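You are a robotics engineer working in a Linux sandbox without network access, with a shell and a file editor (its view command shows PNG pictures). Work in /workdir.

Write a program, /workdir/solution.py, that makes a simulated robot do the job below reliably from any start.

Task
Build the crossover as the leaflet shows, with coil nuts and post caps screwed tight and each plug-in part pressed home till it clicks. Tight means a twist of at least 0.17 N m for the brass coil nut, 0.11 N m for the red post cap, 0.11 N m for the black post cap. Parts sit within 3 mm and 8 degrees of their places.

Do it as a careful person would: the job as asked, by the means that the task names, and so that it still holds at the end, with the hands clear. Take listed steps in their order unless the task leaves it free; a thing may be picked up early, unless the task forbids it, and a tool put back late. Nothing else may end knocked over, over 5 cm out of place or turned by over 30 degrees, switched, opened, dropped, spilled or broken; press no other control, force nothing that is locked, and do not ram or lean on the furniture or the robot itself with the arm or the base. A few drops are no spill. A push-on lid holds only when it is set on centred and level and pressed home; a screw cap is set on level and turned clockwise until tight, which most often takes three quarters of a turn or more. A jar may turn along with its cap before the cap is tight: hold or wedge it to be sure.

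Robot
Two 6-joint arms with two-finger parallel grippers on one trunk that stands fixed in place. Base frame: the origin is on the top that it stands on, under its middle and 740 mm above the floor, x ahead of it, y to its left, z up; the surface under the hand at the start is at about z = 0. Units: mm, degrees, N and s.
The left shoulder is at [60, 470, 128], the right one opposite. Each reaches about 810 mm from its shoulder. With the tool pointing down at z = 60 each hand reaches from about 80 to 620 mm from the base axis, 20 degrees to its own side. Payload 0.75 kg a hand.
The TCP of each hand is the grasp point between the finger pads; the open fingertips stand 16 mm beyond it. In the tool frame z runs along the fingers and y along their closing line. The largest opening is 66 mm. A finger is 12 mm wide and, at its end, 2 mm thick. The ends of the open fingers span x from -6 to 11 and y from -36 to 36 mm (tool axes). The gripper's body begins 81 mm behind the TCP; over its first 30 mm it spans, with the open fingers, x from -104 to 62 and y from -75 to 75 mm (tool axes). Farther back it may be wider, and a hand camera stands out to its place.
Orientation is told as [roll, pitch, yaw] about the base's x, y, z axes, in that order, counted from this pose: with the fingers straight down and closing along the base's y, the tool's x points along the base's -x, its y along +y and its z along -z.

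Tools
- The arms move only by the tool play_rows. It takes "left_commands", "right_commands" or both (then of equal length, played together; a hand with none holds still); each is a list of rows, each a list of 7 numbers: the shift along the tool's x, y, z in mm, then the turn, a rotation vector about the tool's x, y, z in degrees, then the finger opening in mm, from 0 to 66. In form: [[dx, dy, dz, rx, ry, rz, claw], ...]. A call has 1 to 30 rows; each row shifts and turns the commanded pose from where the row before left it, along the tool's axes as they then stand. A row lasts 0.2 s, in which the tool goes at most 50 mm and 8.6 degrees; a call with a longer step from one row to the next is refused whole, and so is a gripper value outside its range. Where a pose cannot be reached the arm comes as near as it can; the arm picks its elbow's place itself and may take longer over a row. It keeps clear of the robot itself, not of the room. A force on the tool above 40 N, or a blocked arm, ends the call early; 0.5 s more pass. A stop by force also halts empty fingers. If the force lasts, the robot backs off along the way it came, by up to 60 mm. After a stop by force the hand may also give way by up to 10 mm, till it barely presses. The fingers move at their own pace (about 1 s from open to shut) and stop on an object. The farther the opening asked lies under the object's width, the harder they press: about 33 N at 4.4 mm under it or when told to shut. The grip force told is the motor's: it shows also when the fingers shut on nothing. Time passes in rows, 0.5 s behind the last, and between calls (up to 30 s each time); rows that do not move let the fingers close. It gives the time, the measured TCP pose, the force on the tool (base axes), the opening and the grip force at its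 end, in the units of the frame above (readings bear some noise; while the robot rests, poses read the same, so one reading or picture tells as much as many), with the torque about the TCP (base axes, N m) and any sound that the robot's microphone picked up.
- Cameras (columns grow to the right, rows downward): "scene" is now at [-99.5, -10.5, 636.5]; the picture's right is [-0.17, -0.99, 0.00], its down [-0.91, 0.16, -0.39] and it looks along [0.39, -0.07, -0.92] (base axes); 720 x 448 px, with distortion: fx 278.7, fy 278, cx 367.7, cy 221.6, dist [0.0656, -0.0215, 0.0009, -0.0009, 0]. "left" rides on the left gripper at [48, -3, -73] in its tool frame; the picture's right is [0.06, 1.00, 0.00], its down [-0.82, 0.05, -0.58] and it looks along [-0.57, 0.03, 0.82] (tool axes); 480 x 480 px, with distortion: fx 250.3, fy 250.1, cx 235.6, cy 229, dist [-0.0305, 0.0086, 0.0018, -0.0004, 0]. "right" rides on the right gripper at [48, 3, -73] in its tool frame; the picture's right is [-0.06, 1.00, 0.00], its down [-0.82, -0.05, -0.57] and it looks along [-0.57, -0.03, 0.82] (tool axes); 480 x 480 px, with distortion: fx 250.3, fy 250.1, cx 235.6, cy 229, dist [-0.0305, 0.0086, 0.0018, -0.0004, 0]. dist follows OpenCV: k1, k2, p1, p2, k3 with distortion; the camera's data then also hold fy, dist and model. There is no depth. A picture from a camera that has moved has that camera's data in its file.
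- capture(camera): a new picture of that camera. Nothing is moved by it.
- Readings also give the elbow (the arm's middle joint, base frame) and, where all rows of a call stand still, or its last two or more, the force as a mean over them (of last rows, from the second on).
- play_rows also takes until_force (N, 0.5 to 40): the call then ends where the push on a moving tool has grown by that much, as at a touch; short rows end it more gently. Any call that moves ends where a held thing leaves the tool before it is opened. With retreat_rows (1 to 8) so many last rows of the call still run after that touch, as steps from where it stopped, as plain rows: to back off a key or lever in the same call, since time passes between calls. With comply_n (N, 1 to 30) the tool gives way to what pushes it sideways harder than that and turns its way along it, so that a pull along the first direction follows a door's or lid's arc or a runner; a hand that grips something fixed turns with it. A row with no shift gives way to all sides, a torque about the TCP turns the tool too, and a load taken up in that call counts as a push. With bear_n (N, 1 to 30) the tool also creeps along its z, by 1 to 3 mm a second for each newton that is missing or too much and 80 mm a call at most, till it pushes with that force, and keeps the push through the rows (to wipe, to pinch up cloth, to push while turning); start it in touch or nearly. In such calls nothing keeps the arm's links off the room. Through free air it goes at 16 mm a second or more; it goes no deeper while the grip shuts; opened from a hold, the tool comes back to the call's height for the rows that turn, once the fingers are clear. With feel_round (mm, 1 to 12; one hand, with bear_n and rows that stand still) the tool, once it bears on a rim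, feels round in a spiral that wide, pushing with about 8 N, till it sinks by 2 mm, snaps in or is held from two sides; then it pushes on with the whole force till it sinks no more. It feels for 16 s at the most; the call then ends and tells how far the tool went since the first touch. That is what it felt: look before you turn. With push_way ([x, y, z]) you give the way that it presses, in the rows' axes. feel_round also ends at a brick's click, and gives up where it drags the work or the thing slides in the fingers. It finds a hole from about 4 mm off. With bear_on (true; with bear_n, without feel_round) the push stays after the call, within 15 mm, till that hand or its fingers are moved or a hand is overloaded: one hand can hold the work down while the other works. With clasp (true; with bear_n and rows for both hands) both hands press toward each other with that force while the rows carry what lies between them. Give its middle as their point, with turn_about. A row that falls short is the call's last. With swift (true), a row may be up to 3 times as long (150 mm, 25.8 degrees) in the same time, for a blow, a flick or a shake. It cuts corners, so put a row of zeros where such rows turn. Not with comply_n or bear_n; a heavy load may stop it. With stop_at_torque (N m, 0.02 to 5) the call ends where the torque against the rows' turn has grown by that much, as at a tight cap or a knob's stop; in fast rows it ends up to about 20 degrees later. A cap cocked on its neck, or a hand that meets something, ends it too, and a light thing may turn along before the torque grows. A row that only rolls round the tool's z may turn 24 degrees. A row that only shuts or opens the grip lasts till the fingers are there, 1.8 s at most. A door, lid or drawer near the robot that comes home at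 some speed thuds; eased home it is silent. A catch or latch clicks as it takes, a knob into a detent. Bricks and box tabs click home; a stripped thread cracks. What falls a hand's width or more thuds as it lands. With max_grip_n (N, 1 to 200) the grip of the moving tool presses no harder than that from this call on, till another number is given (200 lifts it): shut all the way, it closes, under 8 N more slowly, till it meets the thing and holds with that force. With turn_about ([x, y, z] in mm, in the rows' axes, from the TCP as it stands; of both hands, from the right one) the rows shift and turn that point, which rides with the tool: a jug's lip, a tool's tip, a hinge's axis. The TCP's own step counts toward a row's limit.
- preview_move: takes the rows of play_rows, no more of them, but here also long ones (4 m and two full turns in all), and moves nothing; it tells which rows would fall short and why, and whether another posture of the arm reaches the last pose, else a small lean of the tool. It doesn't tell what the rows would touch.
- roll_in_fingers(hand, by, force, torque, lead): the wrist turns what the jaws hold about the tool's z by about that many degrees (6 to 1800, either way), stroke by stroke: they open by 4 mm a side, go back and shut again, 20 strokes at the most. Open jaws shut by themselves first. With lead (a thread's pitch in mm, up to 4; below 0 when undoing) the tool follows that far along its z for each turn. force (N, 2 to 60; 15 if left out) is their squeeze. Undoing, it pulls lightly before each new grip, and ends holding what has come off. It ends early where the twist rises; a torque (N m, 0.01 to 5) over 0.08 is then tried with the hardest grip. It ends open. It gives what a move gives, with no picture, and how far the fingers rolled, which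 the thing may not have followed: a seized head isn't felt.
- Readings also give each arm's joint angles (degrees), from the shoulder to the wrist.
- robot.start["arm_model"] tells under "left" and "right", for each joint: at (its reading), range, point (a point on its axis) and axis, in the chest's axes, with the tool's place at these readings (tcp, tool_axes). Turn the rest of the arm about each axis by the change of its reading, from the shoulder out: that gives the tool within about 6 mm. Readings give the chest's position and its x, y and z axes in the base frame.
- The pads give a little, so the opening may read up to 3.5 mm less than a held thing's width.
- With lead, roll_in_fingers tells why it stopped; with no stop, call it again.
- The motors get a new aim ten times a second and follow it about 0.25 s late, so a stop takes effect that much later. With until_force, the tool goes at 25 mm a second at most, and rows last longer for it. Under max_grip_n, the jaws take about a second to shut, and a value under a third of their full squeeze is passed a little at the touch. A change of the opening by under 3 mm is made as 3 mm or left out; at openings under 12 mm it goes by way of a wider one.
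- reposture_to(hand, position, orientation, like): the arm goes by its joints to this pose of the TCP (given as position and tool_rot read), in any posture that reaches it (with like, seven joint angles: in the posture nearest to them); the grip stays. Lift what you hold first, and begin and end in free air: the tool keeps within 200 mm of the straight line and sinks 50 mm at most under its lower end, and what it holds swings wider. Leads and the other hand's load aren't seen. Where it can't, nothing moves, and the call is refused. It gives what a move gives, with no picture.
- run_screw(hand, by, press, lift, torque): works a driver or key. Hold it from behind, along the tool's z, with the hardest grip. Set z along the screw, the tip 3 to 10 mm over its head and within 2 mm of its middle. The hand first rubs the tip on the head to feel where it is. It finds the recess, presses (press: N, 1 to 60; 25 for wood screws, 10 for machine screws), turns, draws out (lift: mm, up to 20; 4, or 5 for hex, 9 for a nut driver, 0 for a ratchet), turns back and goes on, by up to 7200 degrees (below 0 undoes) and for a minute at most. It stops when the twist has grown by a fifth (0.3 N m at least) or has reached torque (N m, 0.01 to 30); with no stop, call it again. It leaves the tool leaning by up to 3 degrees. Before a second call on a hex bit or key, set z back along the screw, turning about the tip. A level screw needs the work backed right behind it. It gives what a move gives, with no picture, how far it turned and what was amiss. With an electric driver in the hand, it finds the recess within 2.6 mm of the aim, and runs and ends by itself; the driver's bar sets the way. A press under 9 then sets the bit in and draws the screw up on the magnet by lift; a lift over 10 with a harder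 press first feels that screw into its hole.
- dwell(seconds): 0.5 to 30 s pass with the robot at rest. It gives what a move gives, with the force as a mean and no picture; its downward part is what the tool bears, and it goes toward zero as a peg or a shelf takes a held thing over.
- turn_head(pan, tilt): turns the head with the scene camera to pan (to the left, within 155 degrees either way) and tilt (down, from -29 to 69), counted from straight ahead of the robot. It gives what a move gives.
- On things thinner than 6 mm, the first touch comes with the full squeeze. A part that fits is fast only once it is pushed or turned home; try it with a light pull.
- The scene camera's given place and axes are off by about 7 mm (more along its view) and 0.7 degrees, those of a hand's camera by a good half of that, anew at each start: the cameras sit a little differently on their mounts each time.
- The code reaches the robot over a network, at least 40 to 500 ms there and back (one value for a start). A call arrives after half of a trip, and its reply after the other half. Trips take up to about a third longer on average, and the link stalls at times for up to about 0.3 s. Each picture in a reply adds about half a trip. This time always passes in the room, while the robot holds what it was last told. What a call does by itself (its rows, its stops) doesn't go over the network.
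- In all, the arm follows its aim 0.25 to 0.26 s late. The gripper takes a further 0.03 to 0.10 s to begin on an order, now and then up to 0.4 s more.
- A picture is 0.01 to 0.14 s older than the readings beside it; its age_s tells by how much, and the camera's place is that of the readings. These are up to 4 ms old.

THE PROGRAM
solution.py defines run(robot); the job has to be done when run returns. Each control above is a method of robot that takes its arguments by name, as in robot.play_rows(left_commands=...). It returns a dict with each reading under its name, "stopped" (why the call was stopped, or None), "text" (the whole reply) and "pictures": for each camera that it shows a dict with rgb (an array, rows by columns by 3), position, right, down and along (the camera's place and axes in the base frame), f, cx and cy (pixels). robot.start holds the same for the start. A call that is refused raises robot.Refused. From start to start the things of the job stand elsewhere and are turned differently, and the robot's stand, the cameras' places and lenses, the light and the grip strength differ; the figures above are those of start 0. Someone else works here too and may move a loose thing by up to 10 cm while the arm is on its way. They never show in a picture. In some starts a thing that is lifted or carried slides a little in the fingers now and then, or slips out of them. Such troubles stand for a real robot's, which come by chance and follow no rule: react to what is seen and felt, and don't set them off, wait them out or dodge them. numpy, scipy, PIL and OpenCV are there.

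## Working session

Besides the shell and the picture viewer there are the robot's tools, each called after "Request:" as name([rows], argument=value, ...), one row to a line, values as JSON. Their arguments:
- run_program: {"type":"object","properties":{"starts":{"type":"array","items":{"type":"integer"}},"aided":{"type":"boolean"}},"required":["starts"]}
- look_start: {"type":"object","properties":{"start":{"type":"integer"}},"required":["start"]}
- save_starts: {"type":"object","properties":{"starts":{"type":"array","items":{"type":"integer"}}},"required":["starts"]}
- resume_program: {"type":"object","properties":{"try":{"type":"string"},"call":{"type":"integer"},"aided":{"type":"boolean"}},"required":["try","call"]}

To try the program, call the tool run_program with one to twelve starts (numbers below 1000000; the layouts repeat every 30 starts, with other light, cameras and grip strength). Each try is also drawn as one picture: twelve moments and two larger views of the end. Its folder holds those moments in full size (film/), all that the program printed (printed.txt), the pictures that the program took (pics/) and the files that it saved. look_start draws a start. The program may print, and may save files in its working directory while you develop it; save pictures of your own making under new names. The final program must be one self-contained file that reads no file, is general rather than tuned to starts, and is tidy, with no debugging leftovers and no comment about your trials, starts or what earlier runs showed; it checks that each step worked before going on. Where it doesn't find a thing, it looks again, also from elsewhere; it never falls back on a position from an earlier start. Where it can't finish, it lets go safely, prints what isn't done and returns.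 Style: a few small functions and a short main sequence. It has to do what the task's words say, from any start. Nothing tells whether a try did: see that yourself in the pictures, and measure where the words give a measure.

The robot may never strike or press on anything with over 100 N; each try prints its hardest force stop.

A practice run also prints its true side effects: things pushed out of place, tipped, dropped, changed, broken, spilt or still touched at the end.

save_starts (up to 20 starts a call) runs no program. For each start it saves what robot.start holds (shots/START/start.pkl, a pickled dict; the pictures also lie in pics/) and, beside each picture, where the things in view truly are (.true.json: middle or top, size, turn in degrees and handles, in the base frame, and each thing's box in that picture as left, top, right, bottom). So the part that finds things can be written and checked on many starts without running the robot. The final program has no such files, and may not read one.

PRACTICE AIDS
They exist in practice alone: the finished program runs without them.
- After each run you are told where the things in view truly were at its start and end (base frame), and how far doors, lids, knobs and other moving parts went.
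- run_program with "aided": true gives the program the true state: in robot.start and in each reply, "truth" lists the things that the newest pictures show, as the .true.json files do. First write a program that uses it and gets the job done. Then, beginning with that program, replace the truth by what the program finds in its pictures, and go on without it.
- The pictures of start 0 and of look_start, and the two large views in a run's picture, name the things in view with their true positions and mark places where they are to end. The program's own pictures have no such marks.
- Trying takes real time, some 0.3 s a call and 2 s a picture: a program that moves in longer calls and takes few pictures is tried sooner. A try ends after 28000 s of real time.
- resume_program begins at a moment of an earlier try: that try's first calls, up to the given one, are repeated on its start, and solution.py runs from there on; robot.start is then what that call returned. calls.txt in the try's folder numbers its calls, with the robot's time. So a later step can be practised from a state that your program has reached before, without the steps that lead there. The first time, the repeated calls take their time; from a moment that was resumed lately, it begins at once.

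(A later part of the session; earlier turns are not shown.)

View /workdir/pics/m0.png

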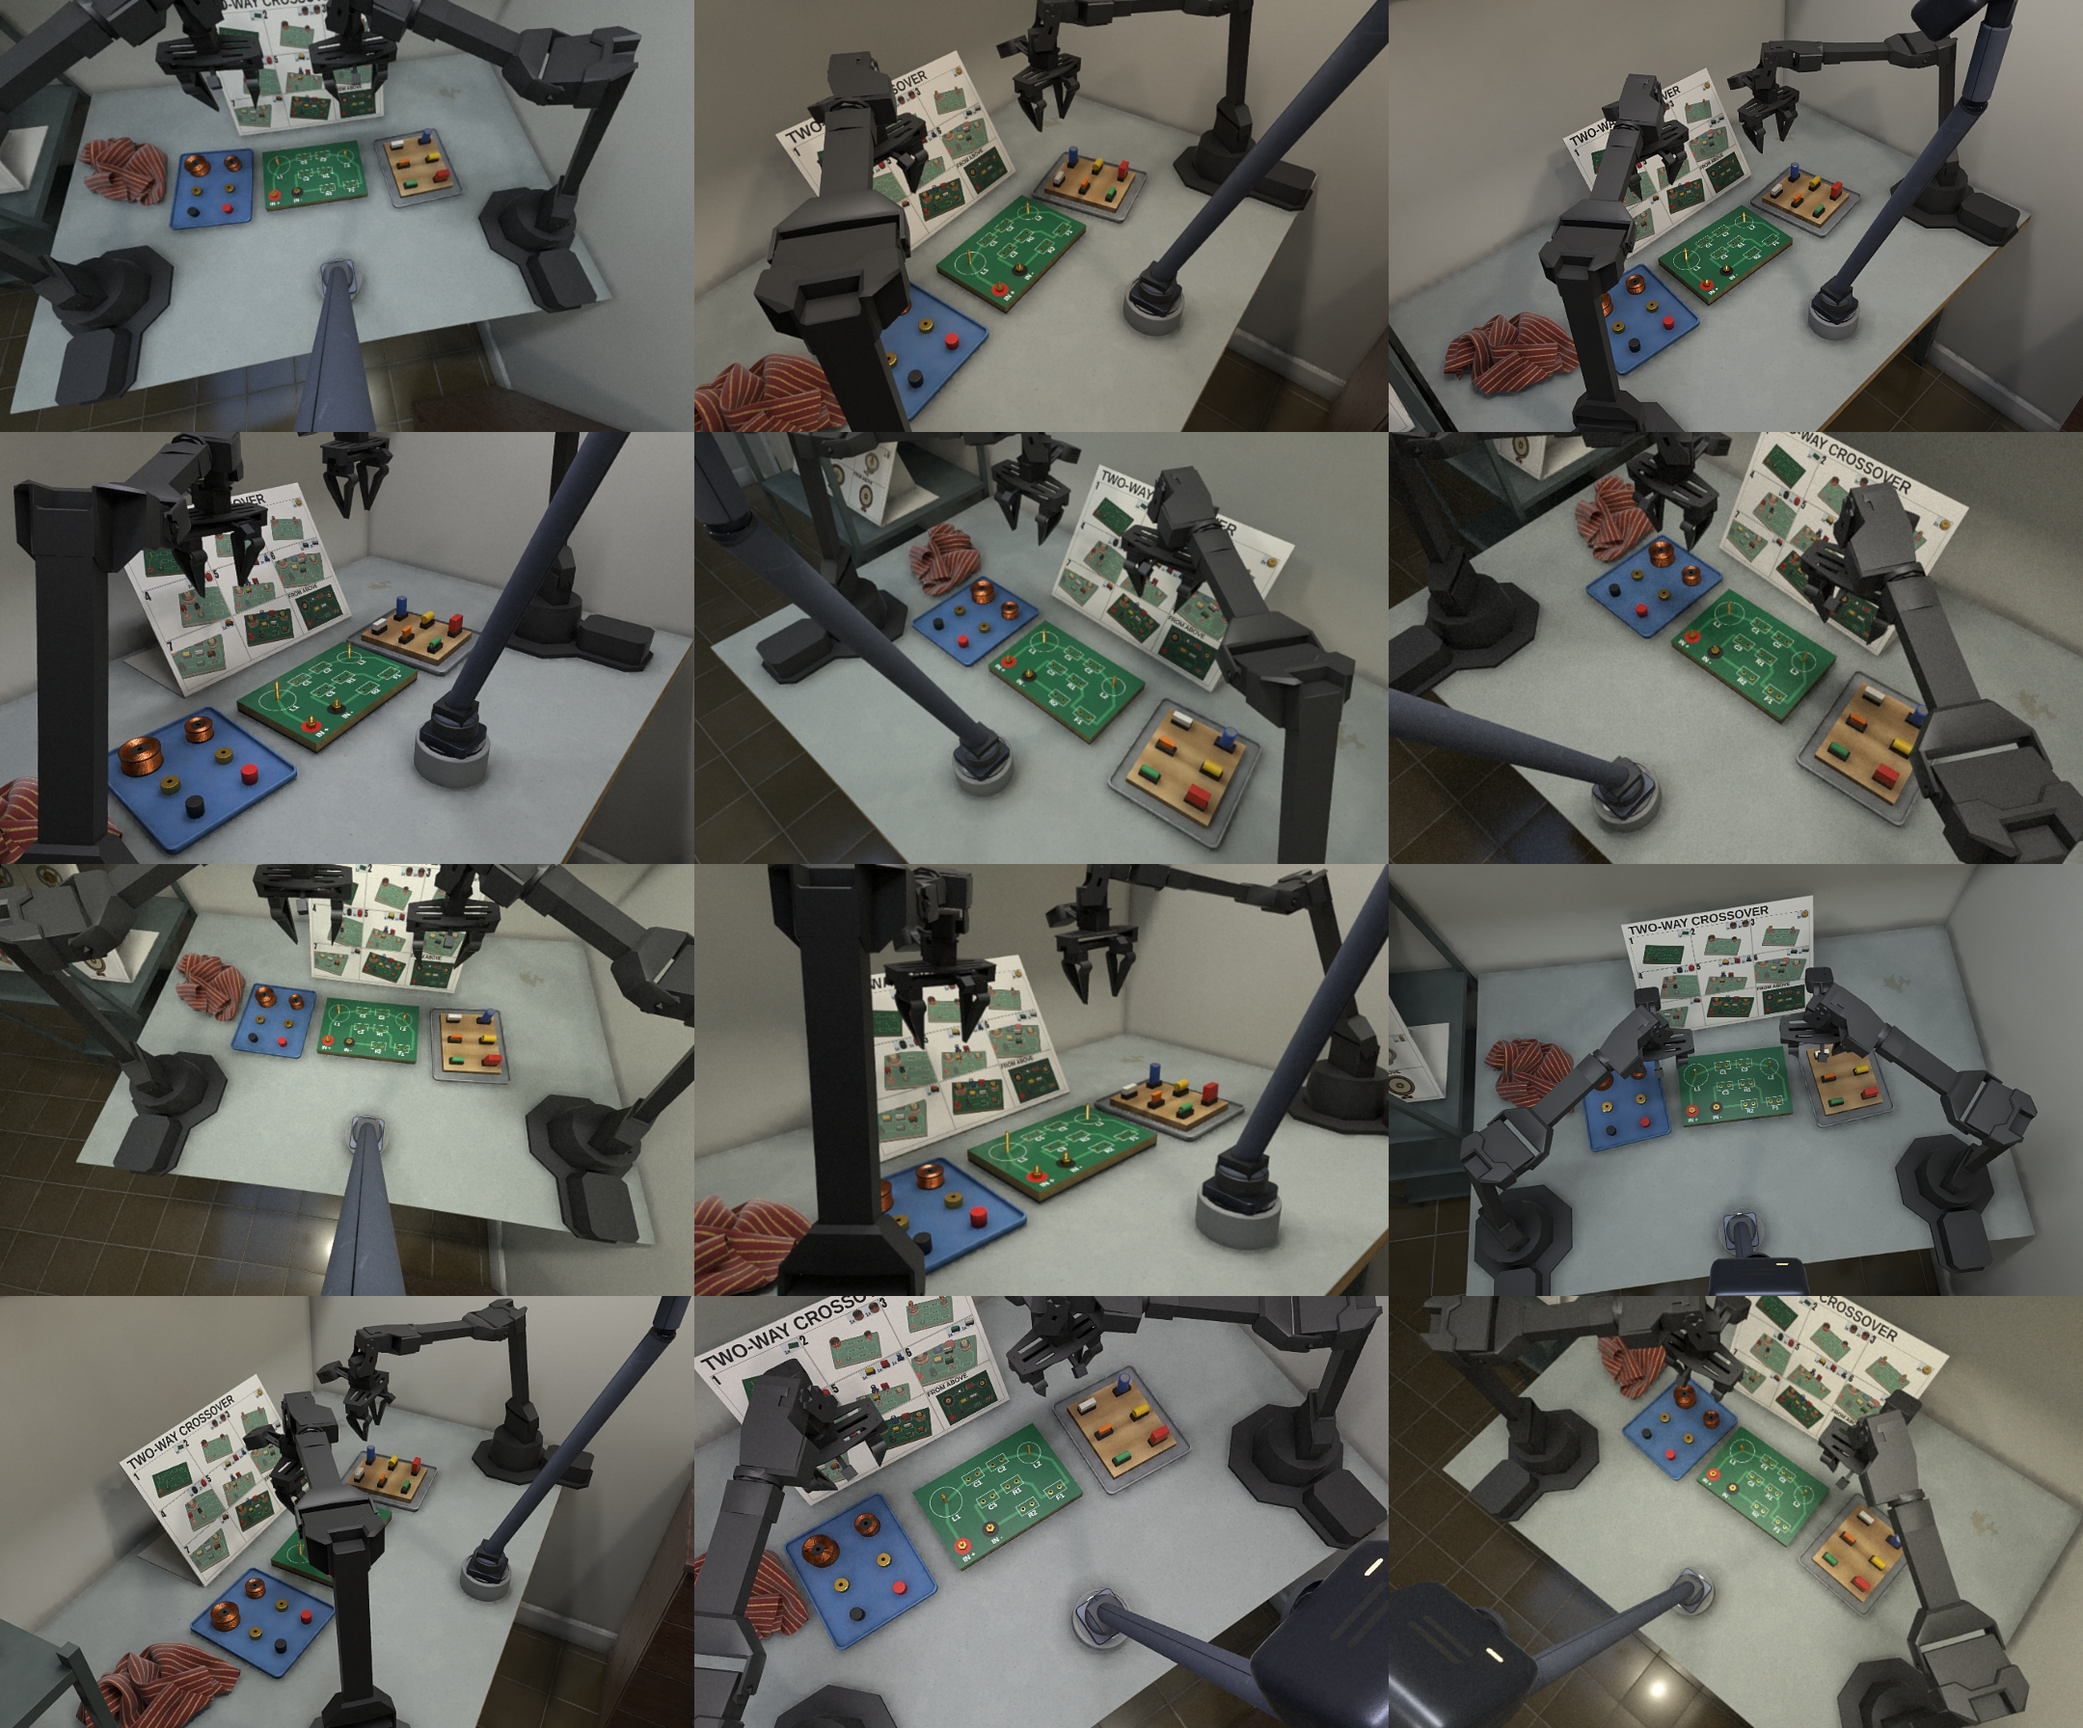

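```bash
cd /workdir; python3 -c "
import json,pickle
for s in range(40):
    t=json.load(open(f'shots/{s}/pics/000_scene.true.json'))['things']
    st=pickle.load(open(f'shots/{s}/start.pkl','rb'))
    d={x['name']:x for x in t}
    def f(n):
        x=d.get(n)
        return (x.get('centre'),x.get('yaw')) if x else None
    print(s,len(t),f('crossover board'),f('blue parts tray'),f('grey parts tray'),f('crossover leaflet'),st['pictures']['scene']['position'],st['pictures']['scene']['rgb'].shape[:2],st['pictures']['scene']['f'],st['pictures']['left']['f'],st['pictures']['left']['rgb'].shape[:2], [n for n in d if 'yaw' not in d[n]])
" | sed 's/\.0//g'
cat shots/28/pics/000_scene.true.json | head -c 3500
python3 -c "
from PIL import Image
W=Image.new('RGB',(480*4,480*3))
for s in range(6):
  for j,c in enumerate(['left','right']):
    W.paste(Image.open(f'/workdir/shots/{s}/pics/000_{c}.png').rotate(180),((s%2*2+j)*480,(s//2)*480))
W.save('/workdir/pics/m1.png')
"
```

```text
0 16 ([290, 25, 29], -90) ([297, 283, 7], -93) ([274, -252, 10], -86) ([554, 11, 133], -89) [-99.5 -10.5 636.5] (448, 720) 278.7 250.3 (480, 480) []
1 16 ([290, 25, 29], -90) ([305, 297, 7], -89) ([280, -241, 10], -79) ([551, 27, 133], -90) [-173.5  531.5  702.5] (448, 720) 512.6 250.3 (480, 480) []
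2 16 ([290, 25, 29], -90) ([296, 282, 7], -93) ([287, -244, 10], -81) ([545, -8, 133], -87) [-416.   627.2  943.3] (448, 720) 595.3 250.3 (480, 480) []
3 16 ([240, -25, 29], -90) ([261, 234, 7], -96) ([238, -279, 10], -87) ([509, -77, 133], -91) [-272.2  552.   515. ] (448, 720) 567.5 250.3 (480, 480) []
4 16 ([240, 25, 29], -90) ([240, 285, 7], -90) ([232, -252, 10], -83) ([501, 2, 133], -91) [-239.3 -369.2  769.7] (448, 720) 513.4 250.3 (480, 480) []
5 16 ([340, 25, 29], -90) ([348, 290, 7], -92) ([331, -247, 10], -85) ([595, 43, 133], -94) [-110.7 -313.8  818.1] (448, 720) 544.9 250.3 (480, 480) []
6 16 ([290, 25, 29], -90) ([294, 288, 7], -92) ([280, -239, 10], -86) ([545, 5, 133], -91) [-101.6    7.7  634.6] (448, 720) 272.7 250.3 (480, 480) []
7 16 ([290, 25, 29], -90) ([294, 282, 7], -91) ([284, -241, 10], -88) ([561, 50, 133], -89) [-297.9  592.5  437.2] (448, 720) 595.3 250.3 (480, 480) []
8 16 ([340, -25, 29], -90) ([342, 240, 7], -83) ([332, -291, 10], -84) ([604, -35, 133], -87) [-101.9    7.7 1305.6] (448, 720) 595.3 250.3 (480, 480) []
9 16 ([340, 25, 29], -90) ([355, 287, 7], -96) ([325, -236, 10], -86) ([597, 55, 133], -93) [-124.3  859.8  892.1] (448, 720) 595.3 250.3 (480, 480) []
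10 16 ([290, 25, 29], -90) ([307, 297, 7], -90) ([279, -245, 10], -93) ([551, 107, 133], -91) [-50.4 145.8 950.9] (448, 720) 559 250.3 (480, 480) []
11 16 ([290, 25, 29], -90) ([291, 275, 7], -95) ([297, -241, 10], -94) ([556, 70, 133], -87) [   8.4 -120.3  959.2] (448, 720) 440.8 250.3 (480, 480) []
12 16 ([290, 25, 29], -90) ([290, 285, 7], -90) ([294, -251, 10], -104) ([544, 48, 133], -91) [-189.1  459.7  734.9] (448, 720) 514.1 250.3 (480, 480) []
13 16 ([290, 25, 29], -90) ([286, 287, 7], -92) ([275, -260, 10], -96) ([547, 55, 133], -92) [ -5.4 226.2 948.2] (448, 720) 464 250.3 (480, 480) []
14 16 ([340, -25, 29], -90) ([343, 242, 7], -84) ([344, -303, 10], -94) ([602, -56, 133], -89) [ 33.   91.3 970.2] (448, 720) 525.4 250.3 (480, 480) []
15 16 ([240, 25, 29], -90) ([255, 293, 7], -94) ([226, -267, 10], -98) ([499, 47, 133], -87) [-91.3   0.7 642.5] (448, 720) 304 250.3 (480, 480) []
16 16 ([340, 25, 29], -90) ([340, 285, 7], -90) ([326, -244, 10], -93) ([601, 71, 133], -86) [ -6.6  70.6 970.3] (448, 720) 595.3 250.3 (480, 480) []
17 16 ([290, 25, 29], -90) ([292, 287, 7], -91) ([273, -244, 10], -93) ([558, -3, 133], -90) [-95.1 -14.5 640.6] (448, 720) 283.5 250.3 (480, 480) []
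18 16 ([340, 25, 29], -90) ([353, 278, 7], -96) ([346, -240, 10], -95) ([609, 12, 133], -92) [-232.6 -458.8  568.7] (448, 720) 595.3 250.3 (480, 480) []
19 16 ([290, 25, 29], -90) ([305, 288, 7], -94) ([282, -271, 10], -106) ([556, 72, 133], -90) [-270.   518.3  610.7] (448, 720) 569.4 250.3 (480, 480) []
20 16 ([340, -25, 29], -90) ([340, 239, 7], -93) ([351, -282, 10], -84) ([607, -5, 133], -90) [ 90.7 738.5 398.3] (448, 720) 542.4 250.3 (480, 480) []
21 16 ([340, -25, 29], -90) ([349, 251, 7], -90) ([330, -281, 10], -89) ([597, 40, 133], -95) [-121.8 -402.2  769.6] (448, 720) 499.2 250.3 (480, 480) []
22 16 ([290, -75, 29], -90) ([290, 185, 7], -90) ([284, -346, 10], -92) ([548, -161, 133], -90) [-154.5   45.8 1284.1] (448, 720) 595.3 250.3 (480, 480) []
23 16 ([290, 25, 29], -90) ([306, 296, 7], -91) ([287, -265, 10], -104) ([554, 144, 133], -88) [ 23.6 237.5 964.6] (448, 720) 538.6 250.3 (480, 480) []
24 16 ([290, 25, 29], -90) ([290, 285, 7], -90) ([274, -248, 10], -90) ([555, 33, 133], -90) [  18.5 -103.7  975.2] (448, 720) 441.4 250.3 (480, 480) []
25 16 ([240, 25, 29], -90) ([262, 295, 7], -86) ([219, -235, 10], -90) ([511, 28, 133], -90) [-325.5 -442.7  629.7] (448, 720) 572.4 250.3 (480, 480) []
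26 16 ([290, 25, 29], -90) ([301, 287, 7], -88) ([286, -247, 10], -88) ([549, 35, 133], -89) [-118.4  450.7  800.6] (448, 720) 511.6 250.3 (480, 480) []
27 16 ([240, -25, 29], -90) ([266, 236, 7], -90) ([242, -281, 10], -83) ([508, -32, 133], -91) [-180.4  459.1  728.9] (448, 720) 508.9 250.3 (480, 480) []
28 16 ([290, 25, 29], -90) ([290, 285, 7], -90) ([290, -259, 10], -93) ([548, 0, 133], -94) [-834.4 2335.5  963. ] (448, 720) 595.3 250.3 (480, 480) ['red grille cloth']
29 16 ([290, 25, 29], -90) ([290, 285, 7], -90) ([282, -260, 10], -90) ([556, -30, 133], -92) [-66.4  74.6 947.6] (448, 720) 595.3 250.3 (480, 480) []
30 16 ([290, 25, 29], -90) ([297, 283, 7], -93) ([274, -252, 10], -86) ([554, 11, 133], -89) [-287.9  501.1  607.3] (448, 720) 580.5 250.3 (480, 480) []
31 16 ([290, 25, 29], -90) ([305, 297, 7], -89) ([280, -241, 10], -79) ([551, 27, 133], -90) [-148.3 -383.3  794. ] (448, 720) 480.5 250.3 (480, 480) []
32 16 ([290, 25, 29], -90) ([296, 282, 7], -93) ([287, -244, 10], -81) ([545, -8, 133], -87) [-269.6  510.6  603.1] (448, 720) 561.5 250.3 (480, 480) []
33 16 ([240, -25, 29], -90) ([261, 234, 7], -96) ([238, -279, 10], -87) ([509, -77, 133], -91) [-170.1 -294.3 1252.2] (448, 720) 595.3 250.3 (480, 480) []
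34 16 ([240, 25, 29], -90) ([240, 285, 7], -90) ([232, -252, 10], -83) ([501, 2, 133], -91) [-262.8  159.5 1257.8] (448, 720) 595.3 250.3 (480, 480) []
35 16 ([340, 25, 29], -90) ([348, 290, 7], -92) ([331, -247, 10], -85) ([595, 43, 133], -94) [-143.2  863.1  879.1] (448, 720) 595.3 250.3 (480, 480) []
36 16 ([290, 25, 29], -90) ([294, 288, 7], -92) ([280, -239, 10], -86) ([545, 4, 133], -91) [-78.4 382.3 851. ] (448, 720) 496.8 250.3 (480, 480) []
37 16 ([290, 25, 29], -90) ([294, 282, 7], -91) ([284, -241, 10], -88) ([561, 50, 133], -89) [-785.  1303.2 1455.8] (448, 720) 595.3 250.3 (480, 480) []
38 16 ([340, -25, 29], -90) ([342, 240, 7], -83) ([332, -291, 10], -84) ([604, -35, 133], -87) [  22.5 -189.6  959.9] (448, 720) 466.5 250.3 (480, 480) []
39 16 ([340, 25, 29], -90) ([355, 287, 7], -96) ([325, -236, 10], -86) ([597, 55, 133], -93) [-179.7 -367.9  727.1] (448, 720) 586.9 250.3 (480, 480) []
{"time_s": 0.0, "things": [{"name": "large coil", "centre": [350.0, 327.0, 18.0], "size": [54.0, 54.0, 26.0], "yaw": -90.0, "tilt": 0, "foot_top_z": [5.0, 31.0], "box": [306, 265, 319, 275]}, {"name": "small coil", "centre": [350.0, 239.0, 15.0], "size": [40.0, 40.0, 20.0], "yaw": -90.0, "tilt": 0, "foot_top_z": [5.0, 25.0], "box": [318, 260, 327, 268]}, {"name": "brass coil nut", "centre": [278.0, 325.0, 12.0], "size": [25.0, 24.0, 13.0], "yaw": -90.0, "tilt": 0, "foot_top_z": [5.0, 18.0], "box": [325, 272, 331, 277]}, {"name": "brass coil nut", "centre": [278.0, 245.0, 12.0], "size": [25.0, 24.0, 13.0], "yaw": -90.0, "tilt": 0, "foot_top_z": [5.0, 18.0], "box": [334, 266, 340, 271]}, {"name": "blue plug-in capacitor", "centre": [350.0, -302.0, 37.0], "size": [34.0, 21.0, 59.0], "yaw": -93.0, "tilt": 0, "foot_top_z": [7.0, 66.0], "box": [371, 218, 377, 229]}, {"name": "red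 capacitor", "centre": [226.0, -296.0, 32.0], "size": [34.0, 16.0, 50.0], "yaw": -93.0, "tilt": 0, "foot_top_z": [7.0, 57.0], "box": [393, 223, 399, 232]}, {"name": "yellow capacitor", "centre": [288.0, -299.0, 27.0], "size": [34.0, 17.0, 40.0], "yaw": -93.0, "tilt": 0, "foot_top_z": [7.0, 47.0], "box": [382, 223, 388, 230]}, {"name": "white resistor", "centre": [354.0, -222.0, 25.0], "size": [34.0, 16.0, 35.0], "yaw": -93.0, "tilt": 0, "foot_top_z": [7.0, 42.0], "box": [364, 226, 369, 234]}, {"name": "green resistor", "centre": [231.0, -216.0, 24.0], "size": [34.0, 16.0, 35.0], "yaw": -93.0, "tilt": 0, "foot_top_z": [7.0, 42.0], "box": [386, 230, 392, 237]}, {"name": "orange fuse", "centre": [293.0, -219.0, 27.0], "size": [34.0, 16.0, 39.0], "yaw": -93.0, "tilt": 0, "foot_top_z": [7.0, 46.0], "box": [375, 228, 381, 235]}, {"name": "black post cap", "centre": [218.0, 325.0, 15.0], "size": [22.0, 21.0, 20.0], "yaw": -90.0, "tilt": 0, "foot_top_z": [5.0, 25.0], "box": [338, 273, 344, 279]}, {"name": "blue parts tray", "centre": [290.0, 285.0, 7.0], "size": [190.0, 220.0, 13.0], "yaw": -90.0, "tilt": 0, "foot_top_z": [0.0, 13.0], "box": [297, 259, 350, 285]}, {"name": "grey parts tray", "centre": [290.0, -259.0, 10.0], "size": [190.0, 220.0, 19.0], "yaw": -93.0, "tilt": 0, "foot_top_z": [0.0, 19.0], "box": [364, 225, 409, 244]}, {"name": "crossover board", "centre": [290.0, 25.0, 29.0], "size": [260.0, 170.0, 57.0], "yaw": -90.0, "tilt": 0, "foot_top_z": [0.0, 57.0], "box": [327, 238, 385, 264]}, {"name": "crossover leaflet", "centre": [548.0, 0.0, 133.0], "size": [420.0, 193.0, 265.0], "yaw": -94.0, "tilt": 0, "foot_top_z": [0.0, 265.0], "box": [268, 184, 350, 261]}, {"name": "red grille cloth", "centre": [386.0, 507.0, 21.0], "corners": [[275.0, 407.0, 15.0], [418.0, 410.0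, 5.0], [475.0, 593.0, 1.0], [328.0, 573.0, 11.0]], "top_z": 67.0, "own_corners": [[403.0, 596.0, 1.0], [467.0, 499.0, 1.0], [287.0, 453.0, 1.0], [318.0, 501.0, 37.0]], "lies_open": 0.23, "box": [257, 272, 319, 297]}]}
```

View /workdir/pics/m1.png

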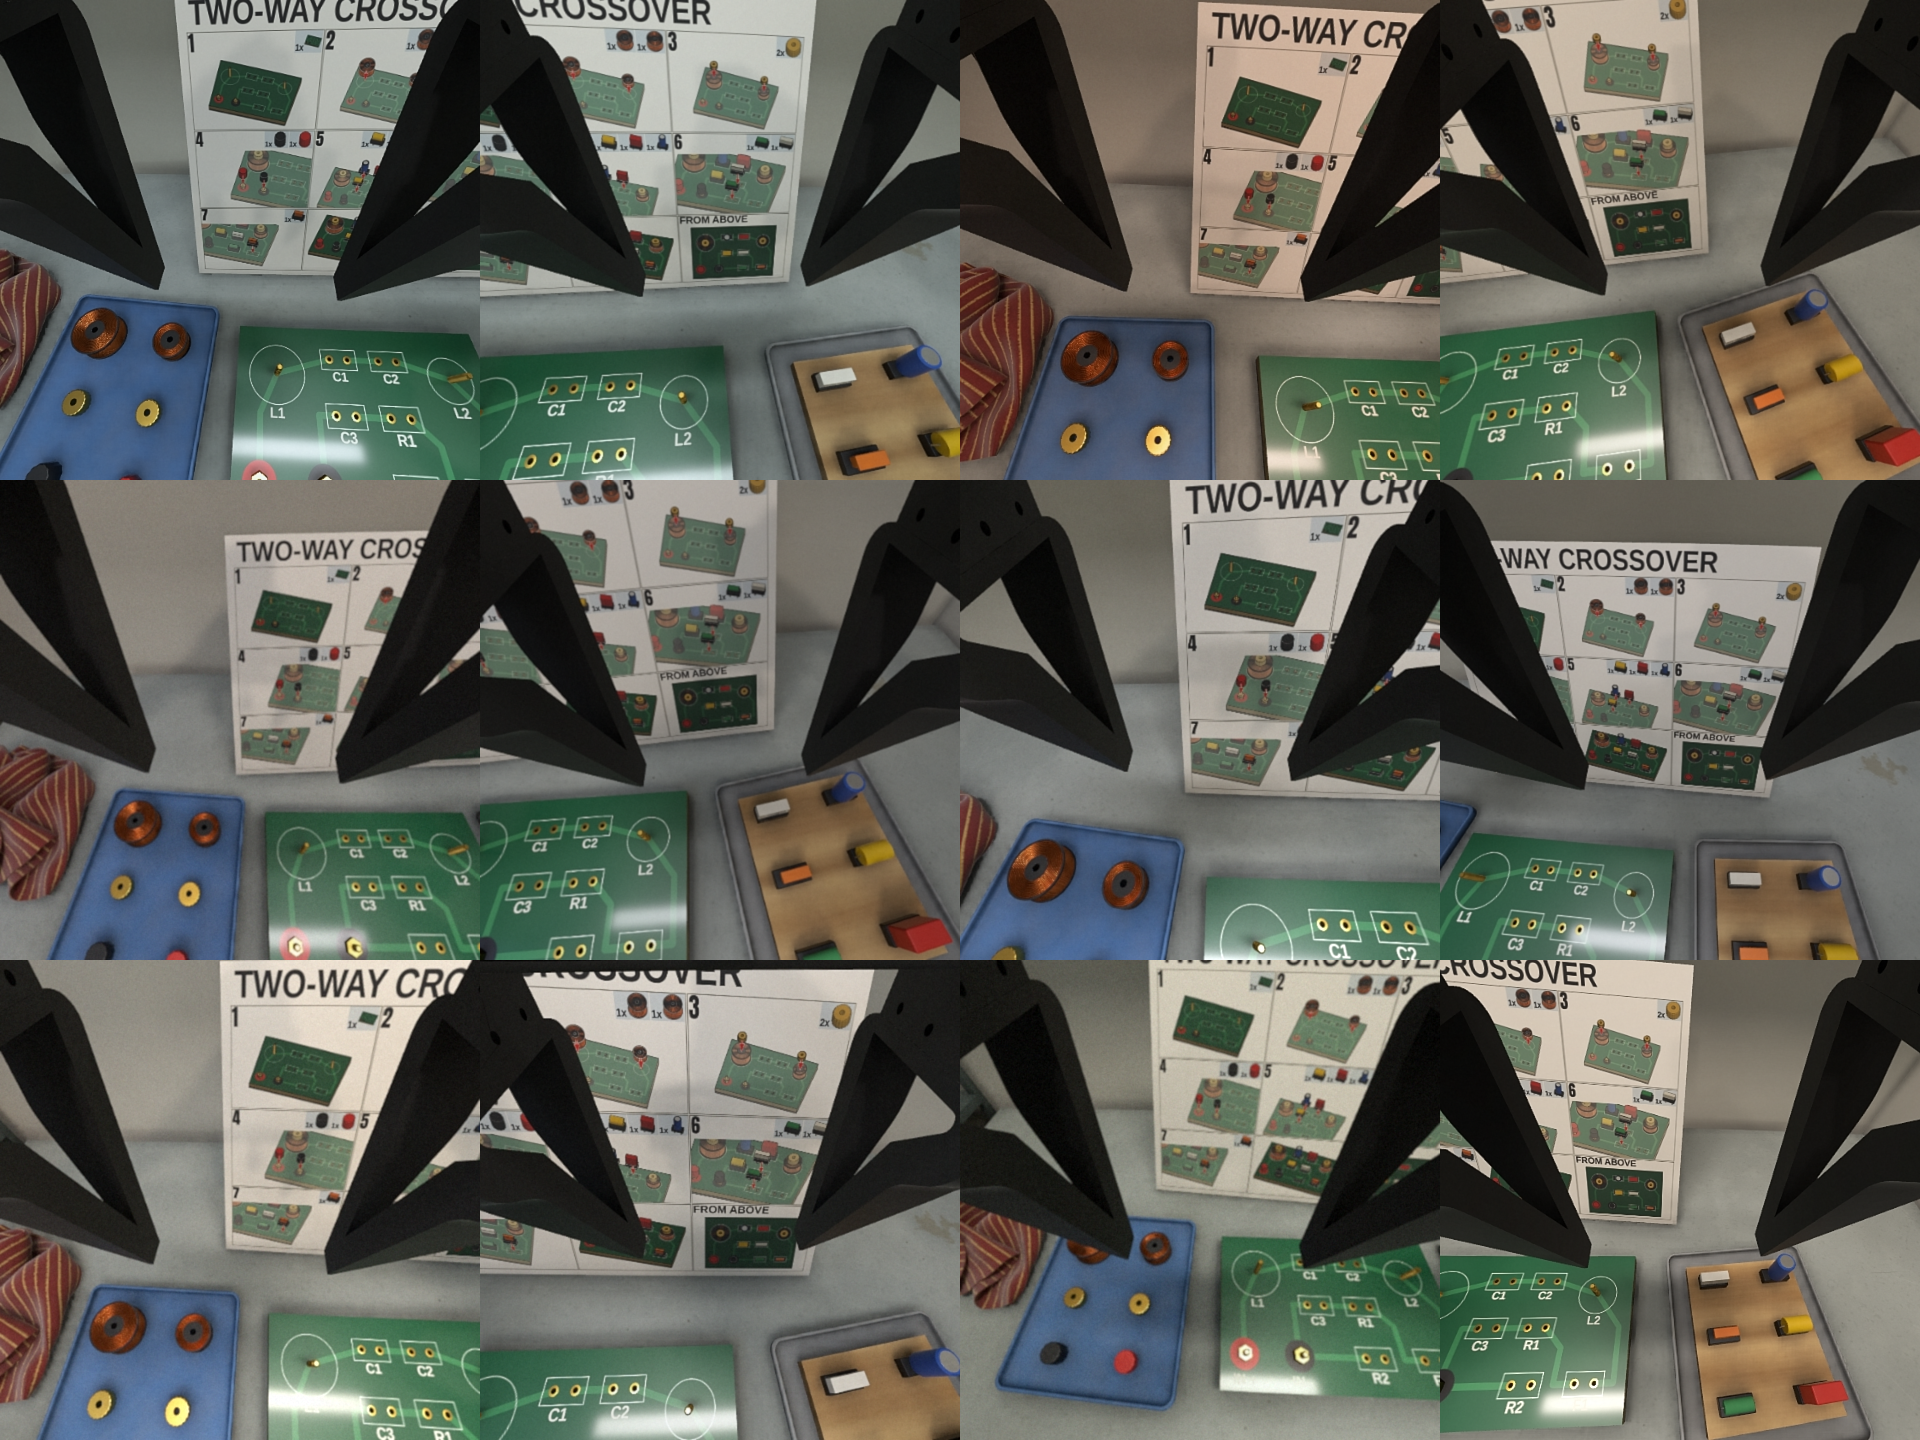

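```bash
mkdir -p /workdir/dev; cd /workdir; cat > solution.py <<'EOF'
import numpy as np, time, pickle
from scipy.spatial.transform import Rotation as Rot
DOWN=np.diag([-1.,1,-1])
def rpy(a): return Rot.from_euler('xyz',a,degrees=True).as_matrix()@DOWN
def run(robot):
    st=dict(robot.start)
    cmd={h:(np.array(st[h+'_position']),rpy(st[h+'_tool_rot'])) for h in('left','right')}
    log=[]
    def go(h,p,a,claw=66,step=30,hold=2):
        p0,R0=cmd[h]; R1=rpy(a); p=np.array(p,float)
        rv=Rot.from_matrix(R0.T@R1).as_rotvec()
        n=int(max(1,np.ceil(np.linalg.norm(p-p0)/step),np.ceil(np.degrees(np.linalg.norm(rv))/8)))
        rows=[];R=R0
        for i in range(n):
            rows.append([*(R.T@(p-p0)/n),*np.degrees(rv/n),claw]); R=R@Rot.from_rotvec(rv/n).as_matrix()
        rows+=[[0]*6+[claw]]*hold
        rows=[[float(x) for x in r] for r in rows]
        t=time.time()
        r=robot.play_rows(**{h+'_commands':rows})
        cmd[h]=(p,R1)
        print('GO',h,p,a,'->',r[h+'_position'],r[h+'_tool_rot'],r[h+'_contact_force'],r['stopped'],r['clock'],list(r['pictures']),round(time.time()-t,2))
        log.append(r)
        return r
    def cap(h):
        t=time.time()
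        r=robot.capture(camera=h); log.append(r); print('CAP',list(r['pictures']),r.get('clock'),round(time.time()-t,2)); return r
    r=go('right',[330,-250,240],[0,0,0]); print(r['text'])
    r=cap('right'); print(r['text'])
    print([m for m in dir(robot) if not m.startswith('_')])
    go('left',[400,120,260],[0,-20,0]); cap('left')
    go('left',[460,140,220],[0,-20,0]); cap('left')
    go('left',[460,140,130],[0,-10,0]); cap('left')
    go('left',[460,10,130],[0,-10,0]); cap('left')
    go('left',[460,-100,130],[0,-10,0]); cap('left')
    go('left',[440,-120,70],[0,-10,0]); cap('left')
    go('left',[440,10,70],[0,-10,0]); cap('left')
    go('left',[440,140,70],[0,-10,0]); cap('left')
    go('left',[300,25,150],[0,20,0]); cap('left')
    go('left',[260,25,120],[0,30,0]); cap('left')
    go('left',[260,285,120],[0,30,0]); cap('left')
    go('right',[250,-250,140],[0,30,0]); cap('right')
    go('right',[300,-250,100],[0,0,0]); cap('right')
    pickle.dump(log,open('log.pkl','wb'))
EOF
```

```text
(no output)
```

Request:
run_program(starts=[0], aided=true)

```text
start 0: the program ran to its end; ended at 32 s after 28 calls; force stops 0; side effects: none; picture: runs/004_start0/film.png
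truly, at the start (base frame, mm): large coil middle [359.0, 322.0, 18.0], turned -93.0 degrees; small coil middle [355.0, 234.0, 15.0], turned -93.0 degrees; brass coil nut middle [287.0, 323.0, 12.0], turned -93.0 degrees; brass coil nut middle [283.0, 243.0, 12.0], turned -93.0 degrees; blue plug-in capacitor middle [338.0, -288.0, 37.0], turned -86.0 degrees; red capacitor middle [215.0, -296.0, 32.0], turned -86.0 degrees; yellow capacitor middle [276.0, -292.0, 27.0], turned -86.0 degrees; white resistor middle [333.0, -208.0, 25.0], turned -86.0 degrees; green resistor middle [209.0, -216.0, 24.0], turned -86.0 degrees; orange fuse middle [271.0, -212.0, 27.0], turned -86.0 degrees; red post cap middle [223.0, 246.0, 15.0], turned -93.0 degrees; black post cap middle [227.0, 326.0, 15.0], turned -93.0 degrees; crossover board middle [290.0, 25.0, 29.0], turned -90.0 degrees; crossover leaflet middle [554.0, 11.0, 133.0], turned -89.0 degrees; grey parts tray middle [274.0, -252.0, 10.0], turned -86.0 degrees; blue parts tray middle [297.0, 283.0, 7.0], turned -93.0 degrees
truly, at the end (base frame, mm): large coil middle [359.0, 322.0, 18.0], turned -93.0 degrees; small coil middle [355.0, 234.0, 15.0], turned -93.0 degrees; brass coil nut middle [287.0, 323.0, 12.0], turned -93.0 degrees; brass coil nut middle [283.0, 243.0, 12.0], turned -93.0 degrees; blue plug-in capacitor middle [338.0, -288.0, 37.0], turned -86.0 degrees; red capacitor middle [215.0, -296.0, 32.0], turned -86.0 degrees; yellow capacitor middle [276.0, -292.0, 27.0], turned -86.0 degrees; white resistor middle [333.0, -208.0, 25.0], turned -86.0 degrees; green resistor middle [209.0, -216.0, 24.0], turned -86.0 degrees; orange fuse middle [271.0, -212.0, 27.0], turned -86.0 degrees; red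 post cap middle [223.0, 246.0, 15.0], turned -93.0 degrees; black post cap middle [227.0, 326.0, 15.0], turned -93.0 degrees; grey parts tray middle [274.0, -252.0, 10.0], turned -86.0 degrees; blue parts tray middle [297.0, 283.0, 7.0], turned -93.0 degrees; red grille cloth middle [386.0, 507.0, 21.0], its own corners [[403.0, 596.0, 1.0], [467.0, 500.0, 1.0], [287.0, 453.0, 1.0], [317.0, 501.0, 37.0]], 23% lying open; crossover board middle [290.0, 25.0, 29.0], turned -90.0 degrees
r_gap: 66.0
left_grip_force: 0.1
left_joint angles: [51.3, 13.8, 0.0, 69.0, 0.1, 97.8, 51.2]
left_elbow: [141.0, 369.3, 404.9]
right_position: [331.0, -250.0, 235.0]
right_tool_rot: [-0.2, 0.8, -0.2]
right_contact_force: [3.7, 3.4, 2.2]
right_mean force: [2.85, 2.35, 1.66]
right_moment: [-0.04, 0.09, -0.01]
right_finger_gap: 66.0
right_grip_force: 0.1
right_joint angles: [38.8, -1.5, 0.0, 90.5, 0.4, 91.8, 39.0]
right_elbow: [100.1, -438.1, 429.0]
right joints allow a turn about the tool's z of: [130.0, -210.0]
chest position: [-0.2, 0.0, 128.1]
chest axes: [[1.0, 0.0, 0.0], [0.0, 1.0, 0.0], [0.0, 0.0, 1.0]]
head pan, tilt: [-9.8, 67.0]
CAP ['right'] None 1.04
taken
['Refused', 'start']
GO left [400. 120. 260.] [0, -20, 0] -> [398.1, 122.7, 263.6] [-0.2, -19.7, 0.2] [-3.1, 4.1, -2.1] None 4.3 [] 1.23
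CAP ['left'] None 0.92
GO left [460. 140. 220.] [0, -20, 0] -> [457.5, 140.5, 224.7] [-0.5, -20.0, 0.1] [-1.1, 0.8, -1.0] None 6.3 [] 1.41
CAP ['left'] None 1.27
GO left [460. 140. 130.] [0, -10, 0] -> [459.6, 139.1, 137.9] [-0.5, -10.4, 0.2] [0.3, -0.4, 2.3] None 8.4 [] 1.22
CAP ['left'] None 0.88
GO left [460.  10. 130.] [0, -10, 0] -> [459.6, 29.4, 132.4] [-0.3, -10.2, 0.1] [-1.8, 2.0, -1.1] None 10.6 [] 1.26
CAP ['left'] None 0.83
GO left [ 460. -100.  130.] [0, -10, 0] -> [459.2, 28.3, 132.0] [-0.3, -10.2, 0.0] [-1.1, 1.6, -0.1] None 11.9 [] 0.66
CAP ['left'] None 1.1
GO left [ 440. -120.   70.] [0, -10, 0] -> [438.3, 9.5, 54.9] [1.4, -9.0, -0.2] [4.1, -6.2, 0.0] None 14.0 [] 1.16
CAP ['left'] None 0.76
GO left [440.  10.  70.] [0, -10, 0] -> [437.4, 137.5, 58.3] [1.1, -8.9, 0.0] [4.0, -3.9, -0.9] None 16.4 [] 1.35
CAP ['left'] None 0.85
GO left [440. 140.  70.] [0, -10, 0] -> [437.9, 267.2, 59.4] [0.4, -8.7, 0.1] [2.8, -2.5, -0.5] None 18.9 [] 1.57
CAP ['left'] None 1.39
GO left [300.  25. 150.] [0, 20, 0] -> [298.8, 155.1, 151.1] [-0.6, 19.7, -0.4] [-2.3, 3.4, -1.9] None 21.8 [] 1.97
CAP ['left'] None 1.04
GO left [260.  25. 120.] [0, 30, 0] -> [259.7, 155.0, 123.7] [-0.6, 29.1, -0.1] [0.6, 0.1, 2.1] None 23.6 [] 1.04
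CAP ['left'] None 0.83
GO left [260. 285. 120.] [0, 30, 0] -> [260.2, 411.5, 116.6] [-0.8, 30.3, -0.5] [3.4, -0.8, -0.1] None 26.9 [] 2.08
CAP ['left'] None 1.41
GO right [ 250. -250.  140.] [0, 30, 0] -> [250.6, -248.5, 146.4] [1.0, 28.9, 0.5] [-0.6, 0.6, 1.1] None 29.4 [] 1.34
CAP ['right'] None 0.89
GO right [ 300. -250.  100.] [0, 0, 0] -> [300.9, -249.5, 96.4] [-0.2, 0.7, -0.1] [3.5, 1.9, -0.5] None 31.7 [] 1.3
CAP ['right'] None 0.91
```

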